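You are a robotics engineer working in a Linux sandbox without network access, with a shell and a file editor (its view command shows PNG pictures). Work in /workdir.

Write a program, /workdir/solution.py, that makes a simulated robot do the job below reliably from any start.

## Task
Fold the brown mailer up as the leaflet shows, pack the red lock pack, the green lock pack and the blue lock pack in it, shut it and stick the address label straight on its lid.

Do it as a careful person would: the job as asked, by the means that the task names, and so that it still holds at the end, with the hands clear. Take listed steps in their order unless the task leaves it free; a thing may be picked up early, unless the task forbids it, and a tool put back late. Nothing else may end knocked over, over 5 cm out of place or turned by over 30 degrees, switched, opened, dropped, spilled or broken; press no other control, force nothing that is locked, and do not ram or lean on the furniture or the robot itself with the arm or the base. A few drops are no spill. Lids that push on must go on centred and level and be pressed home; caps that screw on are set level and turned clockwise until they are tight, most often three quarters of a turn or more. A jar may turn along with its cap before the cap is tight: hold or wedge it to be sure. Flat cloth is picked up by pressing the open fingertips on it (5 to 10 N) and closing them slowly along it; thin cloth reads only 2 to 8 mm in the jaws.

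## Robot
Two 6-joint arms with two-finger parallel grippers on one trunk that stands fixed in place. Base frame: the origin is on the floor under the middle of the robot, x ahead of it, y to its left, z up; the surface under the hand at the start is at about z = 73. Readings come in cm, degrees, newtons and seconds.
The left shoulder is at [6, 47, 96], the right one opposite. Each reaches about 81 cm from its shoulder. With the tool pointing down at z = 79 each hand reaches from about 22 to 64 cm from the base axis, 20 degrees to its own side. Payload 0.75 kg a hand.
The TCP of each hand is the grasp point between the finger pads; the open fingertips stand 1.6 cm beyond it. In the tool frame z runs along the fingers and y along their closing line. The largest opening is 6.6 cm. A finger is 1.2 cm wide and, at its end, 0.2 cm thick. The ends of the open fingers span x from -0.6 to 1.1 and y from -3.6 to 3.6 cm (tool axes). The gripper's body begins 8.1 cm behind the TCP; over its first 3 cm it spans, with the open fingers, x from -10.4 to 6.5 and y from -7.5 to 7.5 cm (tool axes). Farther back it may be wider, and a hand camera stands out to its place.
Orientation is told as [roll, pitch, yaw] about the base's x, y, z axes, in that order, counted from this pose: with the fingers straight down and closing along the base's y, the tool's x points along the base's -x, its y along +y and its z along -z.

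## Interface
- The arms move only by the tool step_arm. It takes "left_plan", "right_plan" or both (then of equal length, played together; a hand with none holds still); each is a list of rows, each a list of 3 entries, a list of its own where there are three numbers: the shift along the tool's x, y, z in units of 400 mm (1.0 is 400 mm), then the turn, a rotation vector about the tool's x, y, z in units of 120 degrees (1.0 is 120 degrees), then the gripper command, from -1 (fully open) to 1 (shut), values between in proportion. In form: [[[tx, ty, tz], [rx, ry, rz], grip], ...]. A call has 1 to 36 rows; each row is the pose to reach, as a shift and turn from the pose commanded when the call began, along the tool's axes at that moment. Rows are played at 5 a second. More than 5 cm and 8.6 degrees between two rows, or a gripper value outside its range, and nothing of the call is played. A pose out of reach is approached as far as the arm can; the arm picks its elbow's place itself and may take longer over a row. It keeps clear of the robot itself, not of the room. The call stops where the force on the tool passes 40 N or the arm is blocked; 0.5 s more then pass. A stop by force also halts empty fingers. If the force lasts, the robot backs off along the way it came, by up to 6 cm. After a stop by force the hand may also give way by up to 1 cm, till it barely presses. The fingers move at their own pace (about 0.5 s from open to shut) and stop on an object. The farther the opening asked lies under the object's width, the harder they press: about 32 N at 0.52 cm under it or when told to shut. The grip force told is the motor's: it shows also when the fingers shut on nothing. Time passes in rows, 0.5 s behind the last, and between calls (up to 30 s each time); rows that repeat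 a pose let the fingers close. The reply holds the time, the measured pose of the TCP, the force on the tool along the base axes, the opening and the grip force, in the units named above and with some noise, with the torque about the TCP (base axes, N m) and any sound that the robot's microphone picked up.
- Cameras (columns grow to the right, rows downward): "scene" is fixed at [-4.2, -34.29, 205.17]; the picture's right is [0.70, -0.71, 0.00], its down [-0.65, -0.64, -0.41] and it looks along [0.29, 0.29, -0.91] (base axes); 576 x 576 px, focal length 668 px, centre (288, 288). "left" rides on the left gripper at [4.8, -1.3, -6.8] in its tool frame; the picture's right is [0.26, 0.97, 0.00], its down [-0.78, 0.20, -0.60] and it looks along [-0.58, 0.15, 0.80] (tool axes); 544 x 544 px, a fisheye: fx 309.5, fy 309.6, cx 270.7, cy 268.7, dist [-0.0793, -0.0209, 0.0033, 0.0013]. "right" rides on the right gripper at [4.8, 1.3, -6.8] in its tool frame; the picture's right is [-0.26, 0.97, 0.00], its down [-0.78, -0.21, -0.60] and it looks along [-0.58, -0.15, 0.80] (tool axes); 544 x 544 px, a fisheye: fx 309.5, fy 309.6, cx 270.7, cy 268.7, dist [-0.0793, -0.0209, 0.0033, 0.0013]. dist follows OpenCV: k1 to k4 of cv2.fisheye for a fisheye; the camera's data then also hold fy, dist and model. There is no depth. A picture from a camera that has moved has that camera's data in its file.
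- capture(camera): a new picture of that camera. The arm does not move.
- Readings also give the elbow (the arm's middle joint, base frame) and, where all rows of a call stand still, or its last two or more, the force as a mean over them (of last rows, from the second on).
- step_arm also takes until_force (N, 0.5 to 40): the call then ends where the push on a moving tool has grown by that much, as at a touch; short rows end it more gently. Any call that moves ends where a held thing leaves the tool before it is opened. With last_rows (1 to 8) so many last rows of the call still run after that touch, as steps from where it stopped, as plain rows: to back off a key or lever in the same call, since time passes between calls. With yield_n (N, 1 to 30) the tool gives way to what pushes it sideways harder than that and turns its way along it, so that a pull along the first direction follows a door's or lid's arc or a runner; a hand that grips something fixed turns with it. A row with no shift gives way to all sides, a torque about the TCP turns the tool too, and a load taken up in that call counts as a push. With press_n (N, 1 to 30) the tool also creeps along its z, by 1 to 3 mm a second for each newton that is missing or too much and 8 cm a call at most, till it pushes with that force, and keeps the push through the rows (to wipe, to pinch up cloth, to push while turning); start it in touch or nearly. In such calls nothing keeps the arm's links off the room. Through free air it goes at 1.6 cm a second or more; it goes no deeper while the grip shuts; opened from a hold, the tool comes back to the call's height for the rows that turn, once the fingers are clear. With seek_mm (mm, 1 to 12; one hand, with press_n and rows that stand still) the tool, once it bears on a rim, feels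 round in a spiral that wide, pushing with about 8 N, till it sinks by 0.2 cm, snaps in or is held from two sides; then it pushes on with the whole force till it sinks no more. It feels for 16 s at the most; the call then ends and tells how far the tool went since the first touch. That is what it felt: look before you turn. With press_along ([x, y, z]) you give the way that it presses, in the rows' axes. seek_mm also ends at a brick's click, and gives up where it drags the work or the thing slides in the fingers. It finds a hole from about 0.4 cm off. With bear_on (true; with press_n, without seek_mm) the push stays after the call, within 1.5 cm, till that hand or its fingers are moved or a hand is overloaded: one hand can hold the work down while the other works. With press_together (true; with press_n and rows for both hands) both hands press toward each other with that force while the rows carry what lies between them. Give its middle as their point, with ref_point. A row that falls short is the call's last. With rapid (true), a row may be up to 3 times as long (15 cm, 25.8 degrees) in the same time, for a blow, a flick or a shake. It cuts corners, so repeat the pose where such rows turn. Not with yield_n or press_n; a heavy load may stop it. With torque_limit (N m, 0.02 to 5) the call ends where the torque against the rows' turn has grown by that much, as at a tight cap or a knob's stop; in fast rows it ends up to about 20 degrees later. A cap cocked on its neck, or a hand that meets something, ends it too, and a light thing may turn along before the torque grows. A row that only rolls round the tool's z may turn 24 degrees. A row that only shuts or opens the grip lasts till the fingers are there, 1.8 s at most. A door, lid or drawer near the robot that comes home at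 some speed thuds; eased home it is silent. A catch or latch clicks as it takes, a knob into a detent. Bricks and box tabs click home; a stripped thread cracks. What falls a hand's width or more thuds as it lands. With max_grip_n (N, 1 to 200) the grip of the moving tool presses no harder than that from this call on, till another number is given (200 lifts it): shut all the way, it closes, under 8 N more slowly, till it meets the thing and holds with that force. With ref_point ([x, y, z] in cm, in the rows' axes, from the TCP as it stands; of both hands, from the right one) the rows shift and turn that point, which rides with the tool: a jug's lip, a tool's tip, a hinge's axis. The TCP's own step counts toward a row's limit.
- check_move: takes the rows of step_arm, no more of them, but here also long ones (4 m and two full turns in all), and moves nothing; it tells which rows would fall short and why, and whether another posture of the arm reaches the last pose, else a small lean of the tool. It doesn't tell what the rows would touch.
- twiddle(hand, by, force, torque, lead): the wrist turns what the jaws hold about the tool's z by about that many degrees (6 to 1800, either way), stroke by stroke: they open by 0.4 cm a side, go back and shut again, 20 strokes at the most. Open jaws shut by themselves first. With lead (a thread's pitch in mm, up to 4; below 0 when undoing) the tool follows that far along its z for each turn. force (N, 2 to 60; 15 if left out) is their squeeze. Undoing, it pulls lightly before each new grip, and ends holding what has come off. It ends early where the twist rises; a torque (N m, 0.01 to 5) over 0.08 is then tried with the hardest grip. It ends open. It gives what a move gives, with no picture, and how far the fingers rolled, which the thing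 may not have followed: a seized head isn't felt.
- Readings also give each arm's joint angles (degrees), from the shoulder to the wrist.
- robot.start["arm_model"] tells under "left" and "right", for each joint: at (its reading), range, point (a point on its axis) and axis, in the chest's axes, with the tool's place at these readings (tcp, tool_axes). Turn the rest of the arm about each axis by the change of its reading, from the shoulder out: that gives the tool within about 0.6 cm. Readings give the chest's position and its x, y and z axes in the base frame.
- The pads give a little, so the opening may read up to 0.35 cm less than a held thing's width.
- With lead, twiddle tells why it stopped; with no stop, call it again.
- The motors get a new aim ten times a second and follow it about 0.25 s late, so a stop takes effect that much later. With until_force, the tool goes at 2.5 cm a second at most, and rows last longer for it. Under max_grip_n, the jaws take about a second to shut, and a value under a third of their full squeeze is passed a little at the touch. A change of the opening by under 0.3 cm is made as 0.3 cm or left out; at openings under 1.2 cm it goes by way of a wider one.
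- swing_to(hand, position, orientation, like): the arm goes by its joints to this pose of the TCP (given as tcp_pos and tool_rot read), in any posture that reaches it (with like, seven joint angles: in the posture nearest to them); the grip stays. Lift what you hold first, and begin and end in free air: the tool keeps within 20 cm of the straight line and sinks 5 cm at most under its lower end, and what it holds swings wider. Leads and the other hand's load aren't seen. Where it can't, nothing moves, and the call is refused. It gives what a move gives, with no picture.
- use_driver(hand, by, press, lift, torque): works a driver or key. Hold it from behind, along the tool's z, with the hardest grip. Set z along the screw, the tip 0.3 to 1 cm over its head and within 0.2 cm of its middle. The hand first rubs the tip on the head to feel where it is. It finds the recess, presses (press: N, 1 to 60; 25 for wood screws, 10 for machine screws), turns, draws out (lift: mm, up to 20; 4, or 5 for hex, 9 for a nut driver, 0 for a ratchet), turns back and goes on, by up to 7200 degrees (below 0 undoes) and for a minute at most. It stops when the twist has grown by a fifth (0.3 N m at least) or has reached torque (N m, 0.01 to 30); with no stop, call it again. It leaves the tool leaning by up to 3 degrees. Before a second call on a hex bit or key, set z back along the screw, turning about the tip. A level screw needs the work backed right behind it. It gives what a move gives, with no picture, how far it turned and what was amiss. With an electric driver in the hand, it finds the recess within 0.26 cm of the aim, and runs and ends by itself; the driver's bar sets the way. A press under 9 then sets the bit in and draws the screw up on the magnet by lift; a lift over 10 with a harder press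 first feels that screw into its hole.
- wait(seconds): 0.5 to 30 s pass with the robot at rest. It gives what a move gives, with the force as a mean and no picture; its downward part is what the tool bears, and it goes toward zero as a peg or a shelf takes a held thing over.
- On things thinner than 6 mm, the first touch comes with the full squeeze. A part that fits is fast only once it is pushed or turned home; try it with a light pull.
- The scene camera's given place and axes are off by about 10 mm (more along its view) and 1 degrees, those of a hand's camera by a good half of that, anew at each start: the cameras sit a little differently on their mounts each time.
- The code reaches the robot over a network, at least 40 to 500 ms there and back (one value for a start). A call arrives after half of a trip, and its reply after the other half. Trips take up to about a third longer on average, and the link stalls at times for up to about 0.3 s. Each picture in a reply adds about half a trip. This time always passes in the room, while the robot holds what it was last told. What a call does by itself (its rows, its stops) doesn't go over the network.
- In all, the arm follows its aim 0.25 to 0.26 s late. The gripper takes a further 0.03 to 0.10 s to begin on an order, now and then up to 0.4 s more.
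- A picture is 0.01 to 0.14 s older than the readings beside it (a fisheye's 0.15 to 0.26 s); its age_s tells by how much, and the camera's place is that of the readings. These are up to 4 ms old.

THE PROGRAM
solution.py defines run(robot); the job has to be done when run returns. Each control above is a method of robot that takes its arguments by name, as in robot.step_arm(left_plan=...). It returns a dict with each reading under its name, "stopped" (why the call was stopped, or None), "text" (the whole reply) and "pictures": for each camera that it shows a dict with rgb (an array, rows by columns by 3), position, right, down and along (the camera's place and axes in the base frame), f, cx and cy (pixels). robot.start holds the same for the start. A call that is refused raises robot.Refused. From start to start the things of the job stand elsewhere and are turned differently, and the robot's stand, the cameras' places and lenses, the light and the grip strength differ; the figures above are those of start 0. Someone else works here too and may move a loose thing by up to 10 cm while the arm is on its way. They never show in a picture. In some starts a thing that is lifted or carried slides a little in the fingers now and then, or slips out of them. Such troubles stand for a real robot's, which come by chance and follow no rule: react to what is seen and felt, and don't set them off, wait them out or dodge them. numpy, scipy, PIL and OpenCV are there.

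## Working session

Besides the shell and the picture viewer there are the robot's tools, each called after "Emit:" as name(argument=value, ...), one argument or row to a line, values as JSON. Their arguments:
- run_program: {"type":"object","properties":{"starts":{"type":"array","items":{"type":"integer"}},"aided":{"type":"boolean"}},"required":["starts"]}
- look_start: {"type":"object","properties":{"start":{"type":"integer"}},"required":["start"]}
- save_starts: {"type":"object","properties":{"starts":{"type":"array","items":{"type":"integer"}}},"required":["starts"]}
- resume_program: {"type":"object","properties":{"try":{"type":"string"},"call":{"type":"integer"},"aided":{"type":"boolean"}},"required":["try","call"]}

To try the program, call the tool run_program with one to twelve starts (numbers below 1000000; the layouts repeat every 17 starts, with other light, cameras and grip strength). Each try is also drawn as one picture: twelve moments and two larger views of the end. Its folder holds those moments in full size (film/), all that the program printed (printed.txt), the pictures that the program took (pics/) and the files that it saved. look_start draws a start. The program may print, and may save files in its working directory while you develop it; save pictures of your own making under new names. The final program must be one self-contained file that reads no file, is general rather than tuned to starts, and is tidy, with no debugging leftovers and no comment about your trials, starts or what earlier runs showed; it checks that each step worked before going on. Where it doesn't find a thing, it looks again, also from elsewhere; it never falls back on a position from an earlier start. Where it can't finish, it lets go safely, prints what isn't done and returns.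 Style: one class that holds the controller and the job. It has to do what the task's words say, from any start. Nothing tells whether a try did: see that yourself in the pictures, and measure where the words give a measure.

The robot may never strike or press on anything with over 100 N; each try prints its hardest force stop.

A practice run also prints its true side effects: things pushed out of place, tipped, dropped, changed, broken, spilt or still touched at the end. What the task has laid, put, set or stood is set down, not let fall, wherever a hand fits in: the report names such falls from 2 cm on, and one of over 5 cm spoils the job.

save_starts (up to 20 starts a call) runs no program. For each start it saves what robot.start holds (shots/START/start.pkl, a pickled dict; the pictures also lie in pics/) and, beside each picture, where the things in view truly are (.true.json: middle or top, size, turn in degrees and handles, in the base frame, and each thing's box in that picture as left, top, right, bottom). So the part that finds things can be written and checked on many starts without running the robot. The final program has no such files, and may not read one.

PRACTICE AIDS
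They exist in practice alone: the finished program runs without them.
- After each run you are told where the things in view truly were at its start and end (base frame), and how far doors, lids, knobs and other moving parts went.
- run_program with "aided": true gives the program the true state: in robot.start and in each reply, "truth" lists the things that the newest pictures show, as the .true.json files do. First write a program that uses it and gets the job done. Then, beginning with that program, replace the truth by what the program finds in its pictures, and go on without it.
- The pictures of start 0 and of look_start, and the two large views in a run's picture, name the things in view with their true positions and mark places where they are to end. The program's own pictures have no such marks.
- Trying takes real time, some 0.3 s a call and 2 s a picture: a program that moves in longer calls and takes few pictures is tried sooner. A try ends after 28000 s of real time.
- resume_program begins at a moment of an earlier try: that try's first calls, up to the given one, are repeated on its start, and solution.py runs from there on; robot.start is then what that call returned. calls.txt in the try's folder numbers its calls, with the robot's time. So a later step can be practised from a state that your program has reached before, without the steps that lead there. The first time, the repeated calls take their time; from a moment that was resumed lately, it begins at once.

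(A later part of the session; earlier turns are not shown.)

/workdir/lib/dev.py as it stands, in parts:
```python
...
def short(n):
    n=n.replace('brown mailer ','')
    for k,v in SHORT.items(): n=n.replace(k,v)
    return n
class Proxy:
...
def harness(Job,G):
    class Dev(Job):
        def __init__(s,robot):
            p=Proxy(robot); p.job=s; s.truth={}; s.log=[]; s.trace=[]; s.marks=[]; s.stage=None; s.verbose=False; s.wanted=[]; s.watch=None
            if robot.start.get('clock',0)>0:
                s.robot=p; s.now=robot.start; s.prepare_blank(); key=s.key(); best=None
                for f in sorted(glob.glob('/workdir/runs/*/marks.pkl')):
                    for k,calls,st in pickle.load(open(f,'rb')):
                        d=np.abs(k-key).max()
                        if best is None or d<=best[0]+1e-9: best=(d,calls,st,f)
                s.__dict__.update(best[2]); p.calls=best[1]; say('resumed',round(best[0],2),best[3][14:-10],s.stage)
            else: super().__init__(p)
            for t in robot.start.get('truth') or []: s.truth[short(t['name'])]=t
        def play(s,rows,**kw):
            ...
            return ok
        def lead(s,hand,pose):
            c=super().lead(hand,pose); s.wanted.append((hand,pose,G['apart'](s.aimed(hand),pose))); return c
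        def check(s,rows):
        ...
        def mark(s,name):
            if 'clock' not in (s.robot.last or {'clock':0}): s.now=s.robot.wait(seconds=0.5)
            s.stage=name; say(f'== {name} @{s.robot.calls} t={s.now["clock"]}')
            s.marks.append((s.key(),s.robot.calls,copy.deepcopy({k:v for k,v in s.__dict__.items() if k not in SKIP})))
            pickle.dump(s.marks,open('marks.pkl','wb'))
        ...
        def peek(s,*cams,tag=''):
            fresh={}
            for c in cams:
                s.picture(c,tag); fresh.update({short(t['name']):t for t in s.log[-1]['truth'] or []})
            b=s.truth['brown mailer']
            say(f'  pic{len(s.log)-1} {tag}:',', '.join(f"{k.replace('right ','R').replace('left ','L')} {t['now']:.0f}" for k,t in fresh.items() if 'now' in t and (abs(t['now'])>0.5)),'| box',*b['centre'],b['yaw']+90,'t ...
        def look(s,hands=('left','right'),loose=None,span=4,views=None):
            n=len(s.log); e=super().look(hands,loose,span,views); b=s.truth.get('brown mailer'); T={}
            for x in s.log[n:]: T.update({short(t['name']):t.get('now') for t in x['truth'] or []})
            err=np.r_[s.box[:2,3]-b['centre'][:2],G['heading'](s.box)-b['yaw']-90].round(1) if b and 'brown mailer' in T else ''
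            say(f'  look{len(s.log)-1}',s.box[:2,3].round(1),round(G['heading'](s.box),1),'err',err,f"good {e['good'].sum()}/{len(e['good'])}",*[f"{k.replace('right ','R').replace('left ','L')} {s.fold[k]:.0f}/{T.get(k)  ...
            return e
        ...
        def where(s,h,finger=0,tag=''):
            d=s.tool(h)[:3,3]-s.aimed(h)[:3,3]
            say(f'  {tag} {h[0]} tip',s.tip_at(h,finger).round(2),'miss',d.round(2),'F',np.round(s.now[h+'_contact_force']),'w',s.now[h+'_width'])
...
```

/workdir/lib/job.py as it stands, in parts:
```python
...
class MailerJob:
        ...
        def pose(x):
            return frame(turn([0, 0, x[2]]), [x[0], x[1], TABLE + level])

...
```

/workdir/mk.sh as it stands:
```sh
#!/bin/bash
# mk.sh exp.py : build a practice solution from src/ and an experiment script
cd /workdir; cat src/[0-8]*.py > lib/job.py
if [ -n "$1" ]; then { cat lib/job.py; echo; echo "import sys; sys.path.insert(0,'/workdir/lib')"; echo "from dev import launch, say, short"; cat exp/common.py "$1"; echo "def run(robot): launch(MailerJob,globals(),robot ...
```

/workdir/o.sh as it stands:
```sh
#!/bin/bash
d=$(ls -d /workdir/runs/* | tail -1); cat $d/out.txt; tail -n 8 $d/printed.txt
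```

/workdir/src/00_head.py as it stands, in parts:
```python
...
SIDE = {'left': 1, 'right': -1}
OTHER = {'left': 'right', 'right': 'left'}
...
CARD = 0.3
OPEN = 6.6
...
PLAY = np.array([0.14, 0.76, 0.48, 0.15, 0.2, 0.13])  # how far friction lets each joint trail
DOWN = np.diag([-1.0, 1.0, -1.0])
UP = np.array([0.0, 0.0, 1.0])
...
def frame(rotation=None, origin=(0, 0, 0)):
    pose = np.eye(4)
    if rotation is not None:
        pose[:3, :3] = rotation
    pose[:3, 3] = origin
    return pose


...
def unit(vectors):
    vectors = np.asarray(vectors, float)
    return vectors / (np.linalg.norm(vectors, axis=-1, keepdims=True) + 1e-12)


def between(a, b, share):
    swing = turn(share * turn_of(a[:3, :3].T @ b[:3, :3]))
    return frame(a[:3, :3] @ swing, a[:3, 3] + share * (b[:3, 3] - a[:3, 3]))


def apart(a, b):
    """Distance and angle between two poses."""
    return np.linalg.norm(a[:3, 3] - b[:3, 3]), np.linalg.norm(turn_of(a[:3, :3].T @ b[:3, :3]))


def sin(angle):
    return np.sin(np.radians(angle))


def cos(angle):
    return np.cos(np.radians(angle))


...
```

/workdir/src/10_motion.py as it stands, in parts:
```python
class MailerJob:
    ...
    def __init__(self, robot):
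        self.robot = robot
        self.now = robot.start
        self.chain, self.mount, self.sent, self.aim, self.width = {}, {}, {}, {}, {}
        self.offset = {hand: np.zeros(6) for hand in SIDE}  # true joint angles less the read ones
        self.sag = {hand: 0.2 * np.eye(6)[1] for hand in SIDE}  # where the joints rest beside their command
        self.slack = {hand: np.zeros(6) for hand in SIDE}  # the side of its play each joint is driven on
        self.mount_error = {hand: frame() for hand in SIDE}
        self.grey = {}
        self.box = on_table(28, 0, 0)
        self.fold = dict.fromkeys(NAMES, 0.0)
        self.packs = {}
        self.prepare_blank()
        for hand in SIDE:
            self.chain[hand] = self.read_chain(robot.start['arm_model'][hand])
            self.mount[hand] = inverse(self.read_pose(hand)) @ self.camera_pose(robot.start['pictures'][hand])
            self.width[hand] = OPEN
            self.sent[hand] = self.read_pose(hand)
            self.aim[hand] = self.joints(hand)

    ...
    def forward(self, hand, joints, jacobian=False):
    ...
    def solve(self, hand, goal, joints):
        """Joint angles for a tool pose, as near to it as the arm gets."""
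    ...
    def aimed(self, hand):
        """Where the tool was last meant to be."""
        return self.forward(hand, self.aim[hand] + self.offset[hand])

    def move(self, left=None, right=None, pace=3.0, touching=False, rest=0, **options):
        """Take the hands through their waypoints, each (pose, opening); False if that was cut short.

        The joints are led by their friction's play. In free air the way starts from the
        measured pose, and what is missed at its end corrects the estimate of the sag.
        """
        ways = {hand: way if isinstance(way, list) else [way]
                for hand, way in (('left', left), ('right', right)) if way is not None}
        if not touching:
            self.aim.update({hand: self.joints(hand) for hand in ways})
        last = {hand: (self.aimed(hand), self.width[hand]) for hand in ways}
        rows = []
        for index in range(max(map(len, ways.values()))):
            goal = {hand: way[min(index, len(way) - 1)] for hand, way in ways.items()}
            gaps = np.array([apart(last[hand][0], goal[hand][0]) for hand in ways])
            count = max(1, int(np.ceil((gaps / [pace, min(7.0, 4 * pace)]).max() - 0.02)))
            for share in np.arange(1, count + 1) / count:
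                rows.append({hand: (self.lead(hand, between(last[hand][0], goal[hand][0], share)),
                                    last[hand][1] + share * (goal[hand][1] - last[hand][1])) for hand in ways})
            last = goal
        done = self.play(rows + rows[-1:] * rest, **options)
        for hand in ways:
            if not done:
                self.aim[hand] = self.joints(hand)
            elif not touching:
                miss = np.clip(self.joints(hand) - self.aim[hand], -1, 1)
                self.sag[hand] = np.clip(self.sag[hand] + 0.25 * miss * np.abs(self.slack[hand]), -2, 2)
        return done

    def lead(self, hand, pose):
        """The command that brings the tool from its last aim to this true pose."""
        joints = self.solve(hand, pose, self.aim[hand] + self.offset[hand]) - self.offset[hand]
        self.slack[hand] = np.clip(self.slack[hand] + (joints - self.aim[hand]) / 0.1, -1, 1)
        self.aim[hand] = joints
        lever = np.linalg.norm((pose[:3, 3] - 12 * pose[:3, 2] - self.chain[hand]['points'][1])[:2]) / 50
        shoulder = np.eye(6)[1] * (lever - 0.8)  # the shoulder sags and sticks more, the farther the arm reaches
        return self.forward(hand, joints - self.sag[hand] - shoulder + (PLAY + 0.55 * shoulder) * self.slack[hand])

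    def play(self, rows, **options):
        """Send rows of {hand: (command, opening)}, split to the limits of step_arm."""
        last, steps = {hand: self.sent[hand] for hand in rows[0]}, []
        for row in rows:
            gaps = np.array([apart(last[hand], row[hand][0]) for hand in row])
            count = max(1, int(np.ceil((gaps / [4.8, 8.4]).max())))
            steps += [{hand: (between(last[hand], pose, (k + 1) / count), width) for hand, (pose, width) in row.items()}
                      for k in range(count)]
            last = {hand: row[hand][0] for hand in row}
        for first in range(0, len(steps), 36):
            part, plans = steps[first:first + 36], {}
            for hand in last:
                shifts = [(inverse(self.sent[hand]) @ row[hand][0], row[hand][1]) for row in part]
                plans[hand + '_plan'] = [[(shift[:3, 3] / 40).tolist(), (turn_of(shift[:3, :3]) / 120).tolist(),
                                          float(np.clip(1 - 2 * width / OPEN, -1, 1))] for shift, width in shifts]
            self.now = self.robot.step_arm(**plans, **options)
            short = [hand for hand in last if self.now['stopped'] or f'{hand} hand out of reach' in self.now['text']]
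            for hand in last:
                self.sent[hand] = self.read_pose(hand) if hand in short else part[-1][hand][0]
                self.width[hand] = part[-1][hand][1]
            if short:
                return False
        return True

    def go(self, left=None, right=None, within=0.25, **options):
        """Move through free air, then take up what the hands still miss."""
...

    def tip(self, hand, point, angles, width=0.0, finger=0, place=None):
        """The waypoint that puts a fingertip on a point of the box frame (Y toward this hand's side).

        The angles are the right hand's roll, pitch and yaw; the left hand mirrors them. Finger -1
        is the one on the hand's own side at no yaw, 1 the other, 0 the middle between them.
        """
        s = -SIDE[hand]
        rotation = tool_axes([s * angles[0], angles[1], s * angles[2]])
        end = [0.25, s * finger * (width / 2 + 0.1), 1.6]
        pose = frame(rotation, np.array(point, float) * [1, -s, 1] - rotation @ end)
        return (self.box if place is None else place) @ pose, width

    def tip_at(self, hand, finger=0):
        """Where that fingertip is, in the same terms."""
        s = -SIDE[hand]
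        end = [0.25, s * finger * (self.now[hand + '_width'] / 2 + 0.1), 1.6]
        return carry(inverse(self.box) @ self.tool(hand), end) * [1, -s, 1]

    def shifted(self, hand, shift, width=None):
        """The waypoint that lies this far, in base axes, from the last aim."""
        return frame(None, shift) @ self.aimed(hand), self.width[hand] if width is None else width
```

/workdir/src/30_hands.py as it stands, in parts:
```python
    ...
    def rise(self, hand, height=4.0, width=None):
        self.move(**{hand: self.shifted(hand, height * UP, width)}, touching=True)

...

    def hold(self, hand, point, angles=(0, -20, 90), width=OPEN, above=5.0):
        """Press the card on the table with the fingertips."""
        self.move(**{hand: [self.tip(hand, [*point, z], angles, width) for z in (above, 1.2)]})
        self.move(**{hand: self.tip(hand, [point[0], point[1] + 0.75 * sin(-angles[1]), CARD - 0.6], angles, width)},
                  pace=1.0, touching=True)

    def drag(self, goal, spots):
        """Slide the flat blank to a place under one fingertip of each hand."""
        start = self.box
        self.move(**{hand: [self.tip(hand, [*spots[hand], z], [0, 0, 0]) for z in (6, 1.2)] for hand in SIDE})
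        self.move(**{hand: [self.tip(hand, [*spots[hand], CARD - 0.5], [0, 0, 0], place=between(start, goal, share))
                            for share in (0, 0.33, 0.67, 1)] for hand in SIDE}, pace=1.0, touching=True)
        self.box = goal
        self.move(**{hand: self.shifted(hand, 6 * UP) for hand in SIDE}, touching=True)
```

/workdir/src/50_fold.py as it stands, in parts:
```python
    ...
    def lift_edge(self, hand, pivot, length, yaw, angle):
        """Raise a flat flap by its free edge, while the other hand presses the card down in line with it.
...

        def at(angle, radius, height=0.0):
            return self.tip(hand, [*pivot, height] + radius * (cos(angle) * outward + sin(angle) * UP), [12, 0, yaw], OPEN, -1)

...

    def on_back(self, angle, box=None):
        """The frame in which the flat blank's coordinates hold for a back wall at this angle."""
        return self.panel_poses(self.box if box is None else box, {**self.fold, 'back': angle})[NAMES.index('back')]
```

```bash
cd /workdir && python3 - <<'E'
s=open('src/00_head.py').read()
s=s.replace("DOWN = np","STIFFNESS = np.array([130, 500, 500, 140, 140, 60])  # of each joint, in N cm a degree\nDOWN = np")
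open('src/00_head.py','w').write(s)
for f in ('src/00_head.py','src/10_motion.py'):
    s=open(f).read()
    s=s.replace("        self.mount_error = {hand","        self.force = {hand: np.zeros(3) for hand in SIDE}  # what each fingertip is meant to push with\n        self.bend = {hand: np.zeros(6) for hand in SIDE}  # how far that force bends the joints\n        self.mount_error = {hand")
    open(f,'w').write(s)
s=open('src/10_motion.py').read()
a=s.index("    def move(self"); b=s.index("    def play(self")
s=s[:a]+'''    def move(self, left=None, right=None, pace=3.0, touching=False, rest=0, **options):
        """Take the hands through their waypoints, each (pose, opening, force); False if that was cut short.

        In free air the way starts from the measured pose, and what is missed at its end
        corrects the estimate of the sag.
        """
        ways = {hand: way if isinstance(way, list) else [way]
                for hand, way in (('left', left), ('right', right)) if way is not None}
        if not touching:
            self.restart(ways)
        last = {hand: (self.aimed(hand), self.width[hand], self.force[hand]) for hand in ways}
        rows = []
        for index in range(max(map(len, ways.values()))):
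            goal = {hand: way[min(index, len(way) - 1)] for hand, way in ways.items()}
            gaps = np.array([[*apart(last[hand][0], goal[hand][0]), np.linalg.norm(goal[hand][2] - last[hand][2])]
                             for hand in ways])
            count = max(1, int(np.ceil((gaps / [pace, min(7.0, 6 * pace), 4.0]).max() - 0.02)))
            for share in np.arange(1, count + 1) / count:
                rows.append({})
                for hand in ways:
                    width, force = (a + share * (b - a) for a, b in zip(last[hand][1:], goal[hand][1:]))
                    rows[-1][hand] = self.lead(hand, between(last[hand][0], goal[hand][0], share), force), width
            last = goal
        done = self.play(rows + rows[-1:] * rest, **options)
        if not done:
            self.restart(ways)
        elif not touching:
            for hand in ways:
                miss = np.clip(self.joints(hand) - self.aim[hand], -1, 1)
                self.sag[hand] = np.clip(self.sag[hand] + 0.25 * miss * np.abs(self.slack[hand]), -2, 2)
        return done

    def restart(self, hands):
        for hand in hands:
            self.aim[hand], self.force[hand], self.bend[hand] = self.joints(hand), np.zeros(3), np.zeros(6)

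    def lead(self, hand, pose, force):
        """The command that brings the tool from its last aim to this true pose, pushing with this force.

        The joints are led by what the force bends them and by their friction's play.
        """
        joints = self.solve(hand, pose, self.aim[hand] + self.offset[hand]) - self.offset[hand]
        bend = self.forward(hand, joints, True)[1].T @ np.r_[force, np.cross(1.6 * pose[:3, 2], force)] / STIFFNESS
        step = joints + bend - self.aim[hand] - self.bend[hand]
        self.slack[hand] = np.clip(self.slack[hand] + step / 0.1, -1, 1)
        self.aim[hand], self.force[hand], self.bend[hand] = joints, force, bend
        lever = np.linalg.norm((pose[:3, 3] - 12 * pose[:3, 2] - self.chain[hand]['points'][1])[:2]) / 50
        shoulder = np.eye(6)[1] * (lever - 0.8)  # the shoulder sags and sticks more, the farther the arm reaches
        return self.forward(hand, joints + bend - self.sag[hand] - shoulder + (PLAY + 0.55 * shoulder) * self.slack[hand])

'''+s[b:]
s=s.replace("finger=0, place=None):\n        \"\"\"The waypoint","finger=0, place=None, force=(0, 0, 0)):\n        \"\"\"The waypoint")
s=s.replace("        return (self.box if place is None else place) @ pose, width\n","        place = self.box if place is None else place\n        return place @ pose, width, place[:3, :3] @ np.multiply(force, [1, -s, 1])\n")
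s=s.replace("def shifted(self, hand, shift, width=None):","def shifted(self, hand, shift, width=None, force=(0, 0, 0)):").replace("self.width[hand] if width is None else width\n","self.width[hand] if width is None else width, np.array(force, float)\n")
open('src/10_motion.py','w').write(s)
s=open('src/30_hands.py').read()
a=s.index("    def hold(self")
s=s[:a]+'''    def hold(self, hand, point, angles=(0, -20, 90), width=OPEN, above=5.0):
        """Press the card on the table with the fingertips."""
        self.move(**{hand: [self.tip(hand, [*point, z], angles, width) for z in (above, 1.2)]})
        self.move(**{hand: [self.tip(hand, [*point, CARD], angles, width, force=-force * UP) for force in (0, 12)]},
                  pace=1.0, touching=True)

    def drag(self, goal, spots):
        """Slide the flat blank to a place under one fingertip of each hand."""
        start, ways = self.box, {}
        self.move(**{hand: [self.tip(hand, [*spots[hand], z], [0, 0, 0]) for z in (6, 1.2)] for hand in SIDE})
        for hand in SIDE:
            poses = [self.tip(hand, [*spots[hand], CARD], [0, 0, 0], place=between(start, goal, share))[0]
                     for share in (0, 0, 0, 0.33, 0.67, 1)]
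            along = unit(poses[-1][:3, 3] - poses[0][:3, 3])
            ways[hand] = [(pose, 0.0, force) for pose, force in zip(poses, [0 * UP, -6 * UP] + [3 * along - 6 * UP] * 4)]
        self.move(**ways, pace=1.2, touching=True)
        self.box = goal
        self.move(**{hand: [self.shifted(hand, z * UP) for z in (0.5, 6)] for hand in SIDE}, touching=True)
'''
open('src/30_hands.py','w').write(s)
s=open('src/50_fold.py').read()
a=s.index("        def at(angle"); b=s.index("    def on_back")
s=s[:a]+'''        def at(angle, radius, height=0.0, push=0.0, press=0.0):
            radial = cos(angle) * outward + sin(angle) * UP
            return self.tip(hand, [*pivot, height] + radius * radial, [12, 0, yaw], OPEN, -1, force=-push * radial - press * UP)

        self.go(**{hand: [at(0, length + 0.75, 5), at(0, length + 0.75, 1.2)]})
        self.move(**{hand: [at(0, length + 0.75), at(0, length + 0.75, press=6)]}, pace=0.7, touching=True)
        toward, holder = self.box[:3, :3] @ (outward * [1, SIDE[hand], 0]), OTHER[hand]
        self.move(**{holder: self.shifted(holder, 0.9 * toward, force=9 * toward - 12 * UP)}, pace=0.5, touching=True)
        planted = self.tip_at(hand, -1) - [*pivot, 0]
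        self.box = frame(None, toward * (planted @ outward - length - 0.1)) @ self.box
        level = planted[2]
        self.move(**{hand: [at(0, length, level, 10, 3), at(0, length, level + 0.1, 10)]}, touching=True)
        self.move(**{hand: [at(a, length, level + 0.1, 10) for a in np.linspace(0, angle, int(angle / 5))[1:]]},
                  touching=True, rest=3)
        self.move(**{hand: [at(angle, length + 0.5), at(angle - 10, length + 3)],
                     holder: self.shifted(holder, [0, 0, 0], force=-12 * UP)}, pace=1.0, touching=True)

'''+s[b:]
open('src/50_fold.py','w').write(s)
s=open('lib/dev.py').read()
s=s.replace("def lead(s,hand,pose):\n            c=super().lead(hand,pose)","def lead(s,hand,pose,force):\n            c=super().lead(hand,pose,force)")
s=s.replace("s.__dict__.update(best[2]);","s.force={h:np.zeros(3) for h in G['SIDE']}; s.bend={h:np.zeros(6) for h in G['SIDE']}; s.__dict__.update(best[2]);")
open('lib/dev.py','w').write(s)
E
cat > exp/e10.py <<'E'
def script(j):
    j.hold('right',(19.3,6.3),(0,-25,90)); j.where('right',tag='hold')
    def w(): j.where('left',-1); j.where('right'); j.peek('left')
    j.watch=w
    j.lift_edge('left',(19.3,8.2),5.4,0,45); j.watch=None; j.fold['left wing']=22
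    j.rise('right',3); j.hold('right',(2.5,4)); j.look(loose={'left wing':10},span=0); j.mark('wing')
E
./mk.sh exp/e10.py
```

```text
(no output)
```

Emit:
resume_program(
  try="022_start4",
  call=57,
  aided=true,
)

```text
start 4: the program ran to its end; ended at 119 s after 22 calls; force stops 0; side effects: order box is still touched; order box back is still touched; picture: runs/025_start4/film.png
truly, at the start (base frame, cm): brown mailer middle [28.7, -3.6, 73.1], turned -103.0 degrees; red lock pack middle [26.3, 26.7, 74.0], turned -96.0 degrees; brown mailer inside top [29.1, -3.6, 73.3], turned -103.0 degrees; green lock pack middle [37.5, 25.1, 74.0], turned 89.0 degrees; blue lock pack middle [45.9, 14.7, 74.0], turned -88.0 degrees; address label middle [49.5, -35.0, 80.5], turned -111.0 degrees; brown mailer left inner wall middle [33.1, 15.4, 73.1], turned to 0.0 degrees (shut 90.0, open 0.0); brown mailer left wall top middle [32.3, 12.0, 73.1], turned to 0.0 degrees (shut 90.0, open 0.0); brown mailer left back ear middle [40.0, 5.7, 73.1], turned to 0.0 degrees (shut 90.0, open 0.0); brown mailer left outer wall middle [31.5, 8.6, 73.1], turned to -0.0 degrees (shut 90.0, open 0.0); brown mailer right back ear middle [34.7, -16.9, 73.1], turned to 0.0 degrees (shut 90.0, open 0.0); brown mailer left lid wing middle [48.6, 2.6, 73.1], turned to 0.0 degrees (shut 90.0, open 0.0); brown mailer right outer wall middle [25.8, -15.7, 73.1], turned to -0.0 degrees (shut 90.0, open 0.0); brown mailer right wall top middle [25.0, -19.1, 73.1], turned to 0.0 degrees (shut 90.0, open 0.0); brown mailer back wall middle [37.5, -5.6, 73.1], turned to -0.0 degrees (shut 90.0, open 0.0); brown mailer right inner wall middle [24.3, -22.5, 73.1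], turned to 0.0 degrees (shut 90.0, open 0.0)
truly, at the end (base frame, cm): brown mailer middle [27.3, -2.6, 73.1], turned -98.0 degrees; red lock pack middle [26.3, 26.7, 74.0], turned -96.0 degrees; brown mailer inside top [27.7, -2.7, 73.3], turned -98.0 degrees; green lock pack middle [49.3, 28.6, 74.0], turned -90.0 degrees; blue lock pack middle [56.5, 28.6, 74.0], turned 0.0 degrees; address label middle [49.5, -35.0, 80.5], turned -111.0 degrees; brown mailer left lid wing middle [46.6, 5.4, 73.3], turned to 2.5 degrees (shut 90.0, open 0.0); brown mailer back wall middle [36.3, -3.9, 73.1], turned to 0.0 degrees (shut 90.0, open 0.0); brown mailer right outer wall middle [25.7, -15.0, 73.1], turned to 0.0 degrees (shut 90.0, open 0.0); brown mailer right back ear middle [34.6, -15.4, 73.2], turned to 0.1 degrees (shut 90.0, open 0.0); brown mailer right wall top middle [25.2, -18.5, 73.2], turned to 0.0 degrees (shut 90.0, open 0.0); brown mailer front wall middle [18.4, -1.4, 73.2], turned to 0.0 degrees (shut 90.0, open 0.0); brown mailer left back ear middle [37.8, 7.7, 73.2], turned to 0.3 degrees (shut 90.0, open 0.0); brown mailer right front ear middle [16.9, -13.0, 73.2], turned to 0.0 degrees (shut 90.0, open 0.0); brown mailer lid middle [45.1, -5.1, 73.1], turned to -0.0 degrees (shut 90.0, open 0.0); brown mailer right inner wall middle [24.7, -21.9, 73.2], turned to -0.0 degrees (shut 90.0, open 0.0)
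truly, parts that move: brown mailer left inner wall turns from 90 (shut) to 0 (open) degrees: 0 at the start, 0 to 0 on the way, -0 at the end; brown mailer left wall top turns from 90 (shut) to 0 (open) degrees: 0 at the start, 0 to 0 on the way, 0 at the end; brown mailer left back ear turns from 90 (shut) to 0 (open) degrees: 0 at the start, 0 to 0.3 on the way, 0.3 at the end; brown mailer left outer wall turns from 90 (shut) to 0 (open) degrees: -0 at the start, -0 to -0 on the way, 0 at the end; brown mailer right back ear turns from 90 (shut) to 0 (open) degrees: 0 at the start, 0 to 0.1 on the way, 0.1 at the end; brown mailer left lid wing turns from 90 (shut) to 0 (open) degrees: 0 at the start, 0 to 5.4 on the way, 2.5 at the end; brown mailer right outer wall turns from 90 (shut) to 0 (open) degrees: -0 at the start, -0 to -0 on the way, 0 at the end; brown mailer right wall top turns from 90 (shut) to 0 (open) degrees: 0 at the start, 0 to 0 on the way, 0 at the end
```

```bash
cd /workdir && ./o.sh
```

```text
resumed 0.03 022_start4 room
  hold r tip [19.4   6.11  0.46] miss [0.12 0.16 0.16] F [ 8.  6. 15.] w 6.56
   l tip [18.83 14.5   0.5 ] miss [-0.45  0.18 -0.73] F [-12.  10.   3.] w 6.6
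   r tip [19.39  6.12  0.45] miss [0.11 0.15 0.15] F [ 6.  5. 15.] w 6.56
  pic0 :  | box 27.6 -3.7 73.2 -7.0 tilt 0
   l tip [19.3  14.38  1.11] miss [ 0.    0.02 -0.1 ] F [ 2. -2. -7.] w 6.6
   r tip [19.39  6.13  0.45] miss [0.11 0.14 0.15] F [ 6.  4. 15.] w 6.56
  pic1 :  | box 27.6 -3.7 73.2 -7.0 tilt 0
   l tip [19.42 14.42 -0.28] miss [ 0.13  0.09 -0.29] F [ 3. -3.  9.] w 6.53
   r tip [19.38  6.14  0.44] miss [0.1  0.13 0.14] F [ 5.  4. 16.] w 6.56
  pic2 :  | box 27.6 -3.7 73.2 -7.0 tilt 0
   l tip [19.41 14.5  -0.28] miss [ 0.12  0.14 -0.31] F [-4.  6. 10.] w 6.56
   r tip [19.35  5.41  0.38] miss [ 0.05 -0.02  0.08] F [ -7. -15.  18.] w 6.6
  pic3 :  | box 27.6 -3.1 73.2 -7.0 tilt 0
   l tip [19.91 13.59  0.15] miss [ 0.56 -0.08  0.34] F [ 3. 10. -3.] w 6.6
   r tip [19.4   6.23  0.39] miss [ 0.1  -0.05  0.09] F [ -7. -14.  18.] w 6.6
  pic4 : Lwing 5 | box 27.9 -2.7 73.2 -8.0 tilt 0
   l tip [17.52  9.75  2.76] miss [-2.16 -2.02 -0.86] F [-11.  10.   2.] w 6.6
   r tip [19.1   5.72  0.42] miss [-0.14  0.49  0.12] F [-2. -9. 15.] w 6.6
  pic5 : Lwing 2 | box 27.6 -2.3 73.2 -8.0 tilt 0
   l tip [19.45 15.11  4.75] miss [ 0.16  0.01 -0.07] F [ 16. -14.  -4.] w 6.6
   r tip [19.    5.75  0.42] miss [-0.23  0.46  0.12] F [-2.  2. 16.] w 6.6
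  pic6 : Lwing 2 | box 27.5 -2.4 73.2 -7.0 tilt 0
  look8 [27.5 -2.3] -7.8 err [0.2 0.3 0.2] good 122/157 Lwing 11/2
== wing @79 t=118.5
end @79 t=118.5
```

```bash
cd /workdir; wc -l src/*.py lib/*.py exp/*.py; cat mk.sh o.sh; cat src/00_head.py src/10_motion.py
```

```text
   136 src/00_head.py
   202 src/10_motion.py
   288 src/20_vision.py
    66 src/25_things.py
    46 src/30_hands.py
   116 src/40_packs.py
    30 src/50_fold.py
   114 lib/base.py
    24 lib/cam.py
    98 lib/dev.py
    50 lib/fit0.py
   884 lib/job.py
    26 lib/view.py
     3 exp/common.py
    12 exp/e1.py
     6 exp/e10.py
     6 exp/e2.py
    10 exp/e3.py
     8 exp/e4.py
    13 exp/e5.py
     9 exp/e6.py
    21 exp/e7.py
     6 exp/e8.py
    20 exp/e9.py
  2194 total
#!/bin/bash
# mk.sh exp.py : build a practice solution from src/ and an experiment script
cd /workdir; cat src/[0-8]*.py > lib/job.py
if [ -n "$1" ]; then { cat lib/job.py; echo; echo "import sys; sys.path.insert(0,'/workdir/lib')"; echo "from dev import launch, say, short"; cat exp/common.py "$1"; echo "def run(robot): launch(MailerJob,globals(),robot,script)"; } > solution.py; python3 -m py_compile solution.py; fi
#!/bin/bash
d=$(ls -d /workdir/runs/* | tail -1); cat $d/out.txt; tail -n 8 $d/printed.txt
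"""Fold the brown mailer, pack the three lock packs, shut it and label it.

Lengths are in cm and angles in degrees. A pose is a 4 x 4 matrix. The box frame lies
on the table under the middle of the mailer's base, with X toward the lid and Y to the
left. Hand poses in it are written for either hand alike, with Y toward that hand's side.
"""
import cv2
import numpy as np
from scipy.ndimage import gaussian_filter, map_coordinates
from scipy.optimize import least_squares
from scipy.spatial import ConvexHull
from scipy.spatial.transform import Rotation

SIDE = {'left': 1, 'right': -1}
OTHER = {'left': 'right', 'right': 'left'}
TABLE = 73.0
CARD = 0.3
OPEN = 6.6
PACK = np.array([7.2, 4.8, 2.0])
COLOURS = ('red', 'green', 'blue')
JOINTS = [0, 1, 3, 4, 5, 6]
PLAY = np.array([0.14, 0.76, 0.48, 0.15, 0.2, 0.13])  # how far friction lets each joint trail
STIFFNESS = np.array([130, 500, 500, 140, 140, 60])  # of each joint, in N cm a degree
DOWN = np.diag([-1.0, 1.0, -1.0])
UP = np.array([0.0, 0.0, 1.0])


def turn(vector):
    return Rotation.from_rotvec(np.array(vector, float), degrees=True).as_matrix()


def turn_of(rotation):
    return Rotation.from_matrix(rotation).as_rotvec(degrees=True)


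def tool_axes(angles):
    return Rotation.from_euler('xyz', angles, degrees=True).as_matrix() @ DOWN


def frame(rotation=None, origin=(0, 0, 0)):
    pose = np.eye(4)
    if rotation is not None:
        pose[:3, :3] = rotation
    pose[:3, 3] = origin
    return pose


def on_table(x, y, yaw):
    return frame(turn([0, 0, yaw]), [x, y, TABLE])


FLOOR = on_table(0, 0, 0)


def heading(pose):
    return np.degrees(np.arctan2(pose[1, 0], pose[0, 0]))


def inverse(pose):
    return frame(pose[:3, :3].T, -pose[:3, :3].T @ pose[:3, 3])


def carry(pose, points):
    return np.asarray(points, float) @ pose[:3, :3].T + pose[:3, 3]


def unit(vectors):
    vectors = np.asarray(vectors, float)
    return vectors / (np.linalg.norm(vectors, axis=-1, keepdims=True) + 1e-12)


def between(a, b, share):
    swing = turn(share * turn_of(a[:3, :3].T @ b[:3, :3]))
    return frame(a[:3, :3] @ swing, a[:3, 3] + share * (b[:3, 3] - a[:3, 3]))


def apart(a, b):
    """Distance and angle between two poses."""
    return np.linalg.norm(a[:3, 3] - b[:3, 3]), np.linalg.norm(turn_of(a[:3, :3].T @ b[:3, :3]))


def sin(angle):
    return np.sin(np.radians(angle))


def cos(angle):
    return np.cos(np.radians(angle))


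def corners(size):
    """The corners of a block that stands on the origin."""
    return np.array([[x, y, z] for x in (-0.5, 0.5) for y in (-0.5, 0.5) for z in (0, 1)]) * size


def outside(outline, points):
    """How far each point lies outside the convex hull of an outline in the plane (below 0: inside)."""
    sides = ConvexHull(outline[:, :2]).equations
    return (points[..., :2] @ sides[:, :2].T + sides[:, 2]).max(-1)


def blank_panels():
    """The flat blank. Each panel: parent, crease's distance, outward direction, outline."""
    def both(half):
        return half + [(x, -y) for x, y in half[::-1]]

    ear = [(6.3, 9), (6.3, 14.2), (6.6, 14.45), (10.55, 14.45), (11.95, 12.1), (12.1, 9)]
    wing = [(12.5, 8.2), (13.1, 10), (14.2, 11.35), (15.6, 12.45), (17.5, 13.6), (21.1, 13.6), (23.05, 8.2)]
    inner = [(-5.7, 16.3), (-5.5, 22.55), (-4.3, 22.55), (-4.1, 22.85), (-2.2, 22.85), (-1.9, 22.55)]
    inner += [(-x, y) for x, y in inner[::-1]]
    panels = {
        'base': (None, 0, (0, 0), both([(-5.9, 9.33), (5.9, 9.33)])),
        'front': ('base', 5.9, (-1, 0), both([(-11.0, 0.01), (-12.2, 1.3), (-12.2, 9), (-5.9, 9)])),
        'back': ('base', 5.9, (1, 0), both([(5.9, 9), (12.2, 9)])),
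        'lid': ('back', 12.2, (1, 0), both([(12.2, 8.2), (23.7, 8.2)])),
        'tuck': ('lid', 23.7, (1, 0), both([(23.7, 7.75), (27.4, 7.75), (28.8, 7.2), (29.35, 5.8)])),
    }
    for side, s in SIDE.items():
        for name, parent, crease, outline in (
                ('front ear', 'front', 9.0, [(-x, y) for x, y in ear]),
                ('back ear', 'back', 9.0, ear),
                ('wing', 'lid', 8.2, wing),
                ('outer', 'base', 9.33, [(-6.05, 9.33), (-6.05, 15.64), (6.05, 15.64), (6.05, 9.33)]),
                ('top', f'{side} outer', 15.64, [(-6.05, 15.64), (-5.7, 16.3), (5.7, 16.3), (6.05, 15.64)]),
                ('inner', f'{side} top', 16.3, inner)):
            panels[f'{side} {name}'] = (parent, crease, (0, s), [(x, s * y) for x, y in outline])
    return panels


PANELS = blank_panels()
NAMES = list(PANELS)


class Failed(Exception):
    """A step could not be done."""


class MailerJob:
    """Drives the two arms through the job and watches the work with the hand cameras."""

    def __init__(self, robot):
        self.robot = robot
        self.now = robot.start
        self.chain, self.mount, self.sent, self.aim, self.width = {}, {}, {}, {}, {}
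        self.offset = {hand: np.zeros(6) for hand in SIDE}  # true joint angles less the read ones
        self.sag = {hand: 0.2 * np.eye(6)[1] for hand in SIDE}  # where the joints rest beside their command
        self.slack = {hand: np.zeros(6) for hand in SIDE}  # the side of its play each joint is driven on
        self.force = {hand: np.zeros(3) for hand in SIDE}  # what each fingertip is meant to push with
        self.bend = {hand: np.zeros(6) for hand in SIDE}  # how far that force bends the joints
        self.mount_error = {hand: frame() for hand in SIDE}
        self.grey = {}
        self.box = on_table(28, 0, 0)
        self.fold = dict.fromkeys(NAMES, 0.0)
        self.packs = {}
        self.prepare_blank()
        for hand in SIDE:
            self.chain[hand] = self.read_chain(robot.start['arm_model'][hand])
            self.mount[hand] = inverse(self.read_pose(hand)) @ self.camera_pose(robot.start['pictures'][hand])
            self.width[hand] = OPEN
            self.sent[hand] = self.read_pose(hand)
            self.aim[hand] = self.joints(hand)

    # ------------------------------------------------------------------ arms

    def read_chain(self, model):
        axes = unit(np.array(model['axis'])[JOINTS])
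        chest = np.array(self.now['chest position'])
        tool = Rotation.from_matrix(np.array(model['tool_axes']).T).as_matrix()
        return dict(zero=np.array(model['at'])[JOINTS], limits=np.array(model['range'])[JOINTS],
                    points=np.array(model['point'])[JOINTS] + chest, axes=axes,
                    cross=np.array([np.cross(np.eye(3), axis) for axis in axes]),
                    tool=frame(tool, np.array(model['tcp']) + chest))

    def forward(self, hand, joints, jacobian=False):
        chain = self.chain[hand]
        rotation, origin, points, axes = np.eye(3), np.zeros(3), [], []
        for point, axis, cross, angle in zip(chain['points'], chain['axes'], chain['cross'], joints - chain['zero']):
            points.append(rotation @ point + origin)
            axes.append(rotation @ axis)
            step = np.eye(3) + sin(angle) * cross + (1 - cos(angle)) * cross @ cross
            origin = origin + rotation @ (point - step @ point)
            rotation = rotation @ step
        pose = frame(rotation, origin) @ chain['tool']
        if not jacobian:
            return pose
        return pose, np.vstack([np.cross(axes, pose[:3, 3] - np.array(points)).T, np.transpose(axes)])

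    def solve(self, hand, goal, joints):
        """Joint angles for a tool pose, as near to it as the arm gets."""
        limits = self.chain[hand]['limits']
        low = limits[:, 0] + self.offset[hand] + [2, 2, 10, 2, 2, 2]
        high = limits[:, 1] + self.offset[hand] - 1.5
        weight = np.array([1, 1, 1, 12, 12, 12])
        for _ in range(40):
            pose, jacobian = self.forward(hand, joints, True)
            miss = np.r_[goal[:3, 3] - pose[:3, 3], np.radians(turn_of(goal[:3, :3] @ pose[:3, :3].T))] * weight
            jacobian = jacobian * weight[:, None]
            pull = jacobian.T @ miss
            jacobian[:, ((joints <= low) & (pull < 0)) | ((joints >= high) & (pull > 0))] = 0
            step = np.degrees(np.linalg.solve(jacobian.T @ jacobian + 0.3 * np.eye(6), jacobian.T @ miss))
            joints = np.clip(joints + step * min(1, 15 / (np.abs(step).max() + 1e-9)), low, high)
            if np.abs(step).max() < 0.01:
                break
        return joints

    def read_pose(self, hand):
        return frame(tool_axes(self.now[hand + '_tool_rot']), self.now[hand + '_tcp_pos'])

    def joints(self, hand, pose=None):
        """The joint angles as read, refined by the finer reading of the tool's pose."""
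        goal = self.read_pose(hand) if pose is None else pose
        joints = np.array(self.now[hand + '_joint angles'])[JOINTS]
        weight = np.array([1, 1, 1, 20, 20, 20])
        for _ in range(4):
            pose, jacobian = self.forward(hand, joints, True)
            miss = np.r_[goal[:3, 3] - pose[:3, 3], np.radians(turn_of(goal[:3, :3] @ pose[:3, :3].T))] * weight
            jacobian = jacobian * weight[:, None]
            joints = joints + np.degrees(np.linalg.solve(jacobian.T @ jacobian + np.eye(6), jacobian.T @ miss))
        return joints

    def tool(self, hand):
        """Where the tool truly is."""
        return self.forward(hand, self.joints(hand) + self.offset[hand])

    def aimed(self, hand):
        """Where the tool was last meant to be."""
        return self.forward(hand, self.aim[hand] + self.offset[hand])

    def move(self, left=None, right=None, pace=3.0, touching=False, rest=0, **options):
        """Take the hands through their waypoints, each (pose, opening, force); False if that was cut short.

        In free air the way starts from the measured pose, and what is missed at its end
        corrects the estimate of the sag.
        """
        ways = {hand: way if isinstance(way, list) else [way]
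                for hand, way in (('left', left), ('right', right)) if way is not None}
        if not touching:
            self.restart(ways)
        last = {hand: (self.aimed(hand), self.width[hand], self.force[hand]) for hand in ways}
        rows = []
        for index in range(max(map(len, ways.values()))):
            goal = {hand: way[min(index, len(way) - 1)] for hand, way in ways.items()}
            gaps = np.array([[*apart(last[hand][0], goal[hand][0]), np.linalg.norm(goal[hand][2] - last[hand][2])]
                             for hand in ways])
            count = max(1, int(np.ceil((gaps / [pace, min(7.0, 6 * pace), 4.0]).max() - 0.02)))
            for share in np.arange(1, count + 1) / count:
                rows.append({})
                for hand in ways:
                    width, force = (a + share * (b - a) for a, b in zip(last[hand][1:], goal[hand][1:]))
                    rows[-1][hand] = self.lead(hand, between(last[hand][0], goal[hand][0], share), force), width
            last = goal
        done = self.play(rows + rows[-1:] * rest, **options)
        if not done:
            self.restart(ways)
        elif not touching:
            for hand in ways:
                miss = np.clip(self.joints(hand) - self.aim[hand], -1, 1)
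                self.sag[hand] = np.clip(self.sag[hand] + 0.25 * miss * np.abs(self.slack[hand]), -2, 2)
        return done

    def restart(self, hands):
        for hand in hands:
            self.aim[hand], self.force[hand], self.bend[hand] = self.joints(hand), np.zeros(3), np.zeros(6)

    def lead(self, hand, pose, force):
        """The command that brings the tool from its last aim to this true pose, pushing with this force.

        The joints are led by what the force bends them and by their friction's play.
        """
        joints = self.solve(hand, pose, self.aim[hand] + self.offset[hand]) - self.offset[hand]
        bend = self.forward(hand, joints, True)[1].T @ np.r_[force, np.cross(1.6 * pose[:3, 2], force)] / STIFFNESS
        step = joints + bend - self.aim[hand] - self.bend[hand]
        self.slack[hand] = np.clip(self.slack[hand] + step / 0.1, -1, 1)
        self.aim[hand], self.force[hand], self.bend[hand] = joints, force, bend
        lever = np.linalg.norm((pose[:3, 3] - 12 * pose[:3, 2] - self.chain[hand]['points'][1])[:2]) / 50
        shoulder = np.eye(6)[1] * (lever - 0.8)  # the shoulder sags and sticks more, the farther the arm reaches
        return self.forward(hand, joints + bend - self.sag[hand] - shoulder + (PLAY + 0.55 * shoulder) * self.slack[hand])

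    def play(self, rows, **options):
        """Send rows of {hand: (command, opening)}, split to the limits of step_arm."""
        last, steps = {hand: self.sent[hand] for hand in rows[0]}, []
        for row in rows:
            gaps = np.array([apart(last[hand], row[hand][0]) for hand in row])
            count = max(1, int(np.ceil((gaps / [4.8, 8.4]).max())))
            steps += [{hand: (between(last[hand], pose, (k + 1) / count), width) for hand, (pose, width) in row.items()}
                      for k in range(count)]
            last = {hand: row[hand][0] for hand in row}
        for first in range(0, len(steps), 36):
            part, plans = steps[first:first + 36], {}
            for hand in last:
                shifts = [(inverse(self.sent[hand]) @ row[hand][0], row[hand][1]) for row in part]
                plans[hand + '_plan'] = [[(shift[:3, 3] / 40).tolist(), (turn_of(shift[:3, :3]) / 120).tolist(),
                                          float(np.clip(1 - 2 * width / OPEN, -1, 1))] for shift, width in shifts]
            self.now = self.robot.step_arm(**plans, **options)
            short = [hand for hand in last if self.now['stopped'] or f'{hand} hand out of reach' in self.now['text']]
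            for hand in last:
                self.sent[hand] = self.read_pose(hand) if hand in short else part[-1][hand][0]
                self.width[hand] = part[-1][hand][1]
            if short:
                return False
        return True

    def go(self, left=None, right=None, within=0.25, **options):
        """Move through free air, then take up what the hands still miss."""
        ways = {hand: way if isinstance(way, list) else [way]
                for hand, way in (('left', left), ('right', right)) if way is not None}
        done = self.move(**ways, **options)
        for _ in range(2):
            off = {hand: way[-1] for hand, way in ways.items() if apart(self.tool(hand), self.aimed(hand))[0] > within}
            if done and off:
                done = self.move(**off)
        return done

    def grip(self, hand, width, **options):
        self.play([{hand: (self.sent[hand], width)}] * 3, **options)

    def tip(self, hand, point, angles, width=0.0, finger=0, place=None, force=(0, 0, 0)):
        """The waypoint that puts a fingertip on a point of the box frame (Y toward this hand's side).

        The angles are the right hand's roll, pitch and yaw; the left hand mirrors them. Finger -1
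        is the one on the hand's own side at no yaw, 1 the other, 0 the middle between them.
        """
        s = -SIDE[hand]
        rotation = tool_axes([s * angles[0], angles[1], s * angles[2]])
        end = [0.25, s * finger * (width / 2 + 0.1), 1.6]
        pose = frame(rotation, np.array(point, float) * [1, -s, 1] - rotation @ end)
        place = self.box if place is None else place
        return place @ pose, width, place[:3, :3] @ np.multiply(force, [1, -s, 1])

    def tip_at(self, hand, finger=0):
        """Where that fingertip is, in the same terms."""
        s = -SIDE[hand]
        end = [0.25, s * finger * (self.now[hand + '_width'] / 2 + 0.1), 1.6]
        return carry(inverse(self.box) @ self.tool(hand), end) * [1, -s, 1]

    def shifted(self, hand, shift, width=None, force=(0, 0, 0)):
        """The waypoint that lies this far, in base axes, from the last aim."""
        return frame(None, shift) @ self.aimed(hand), self.width[hand] if width is None else width, np.array(force, float)
```

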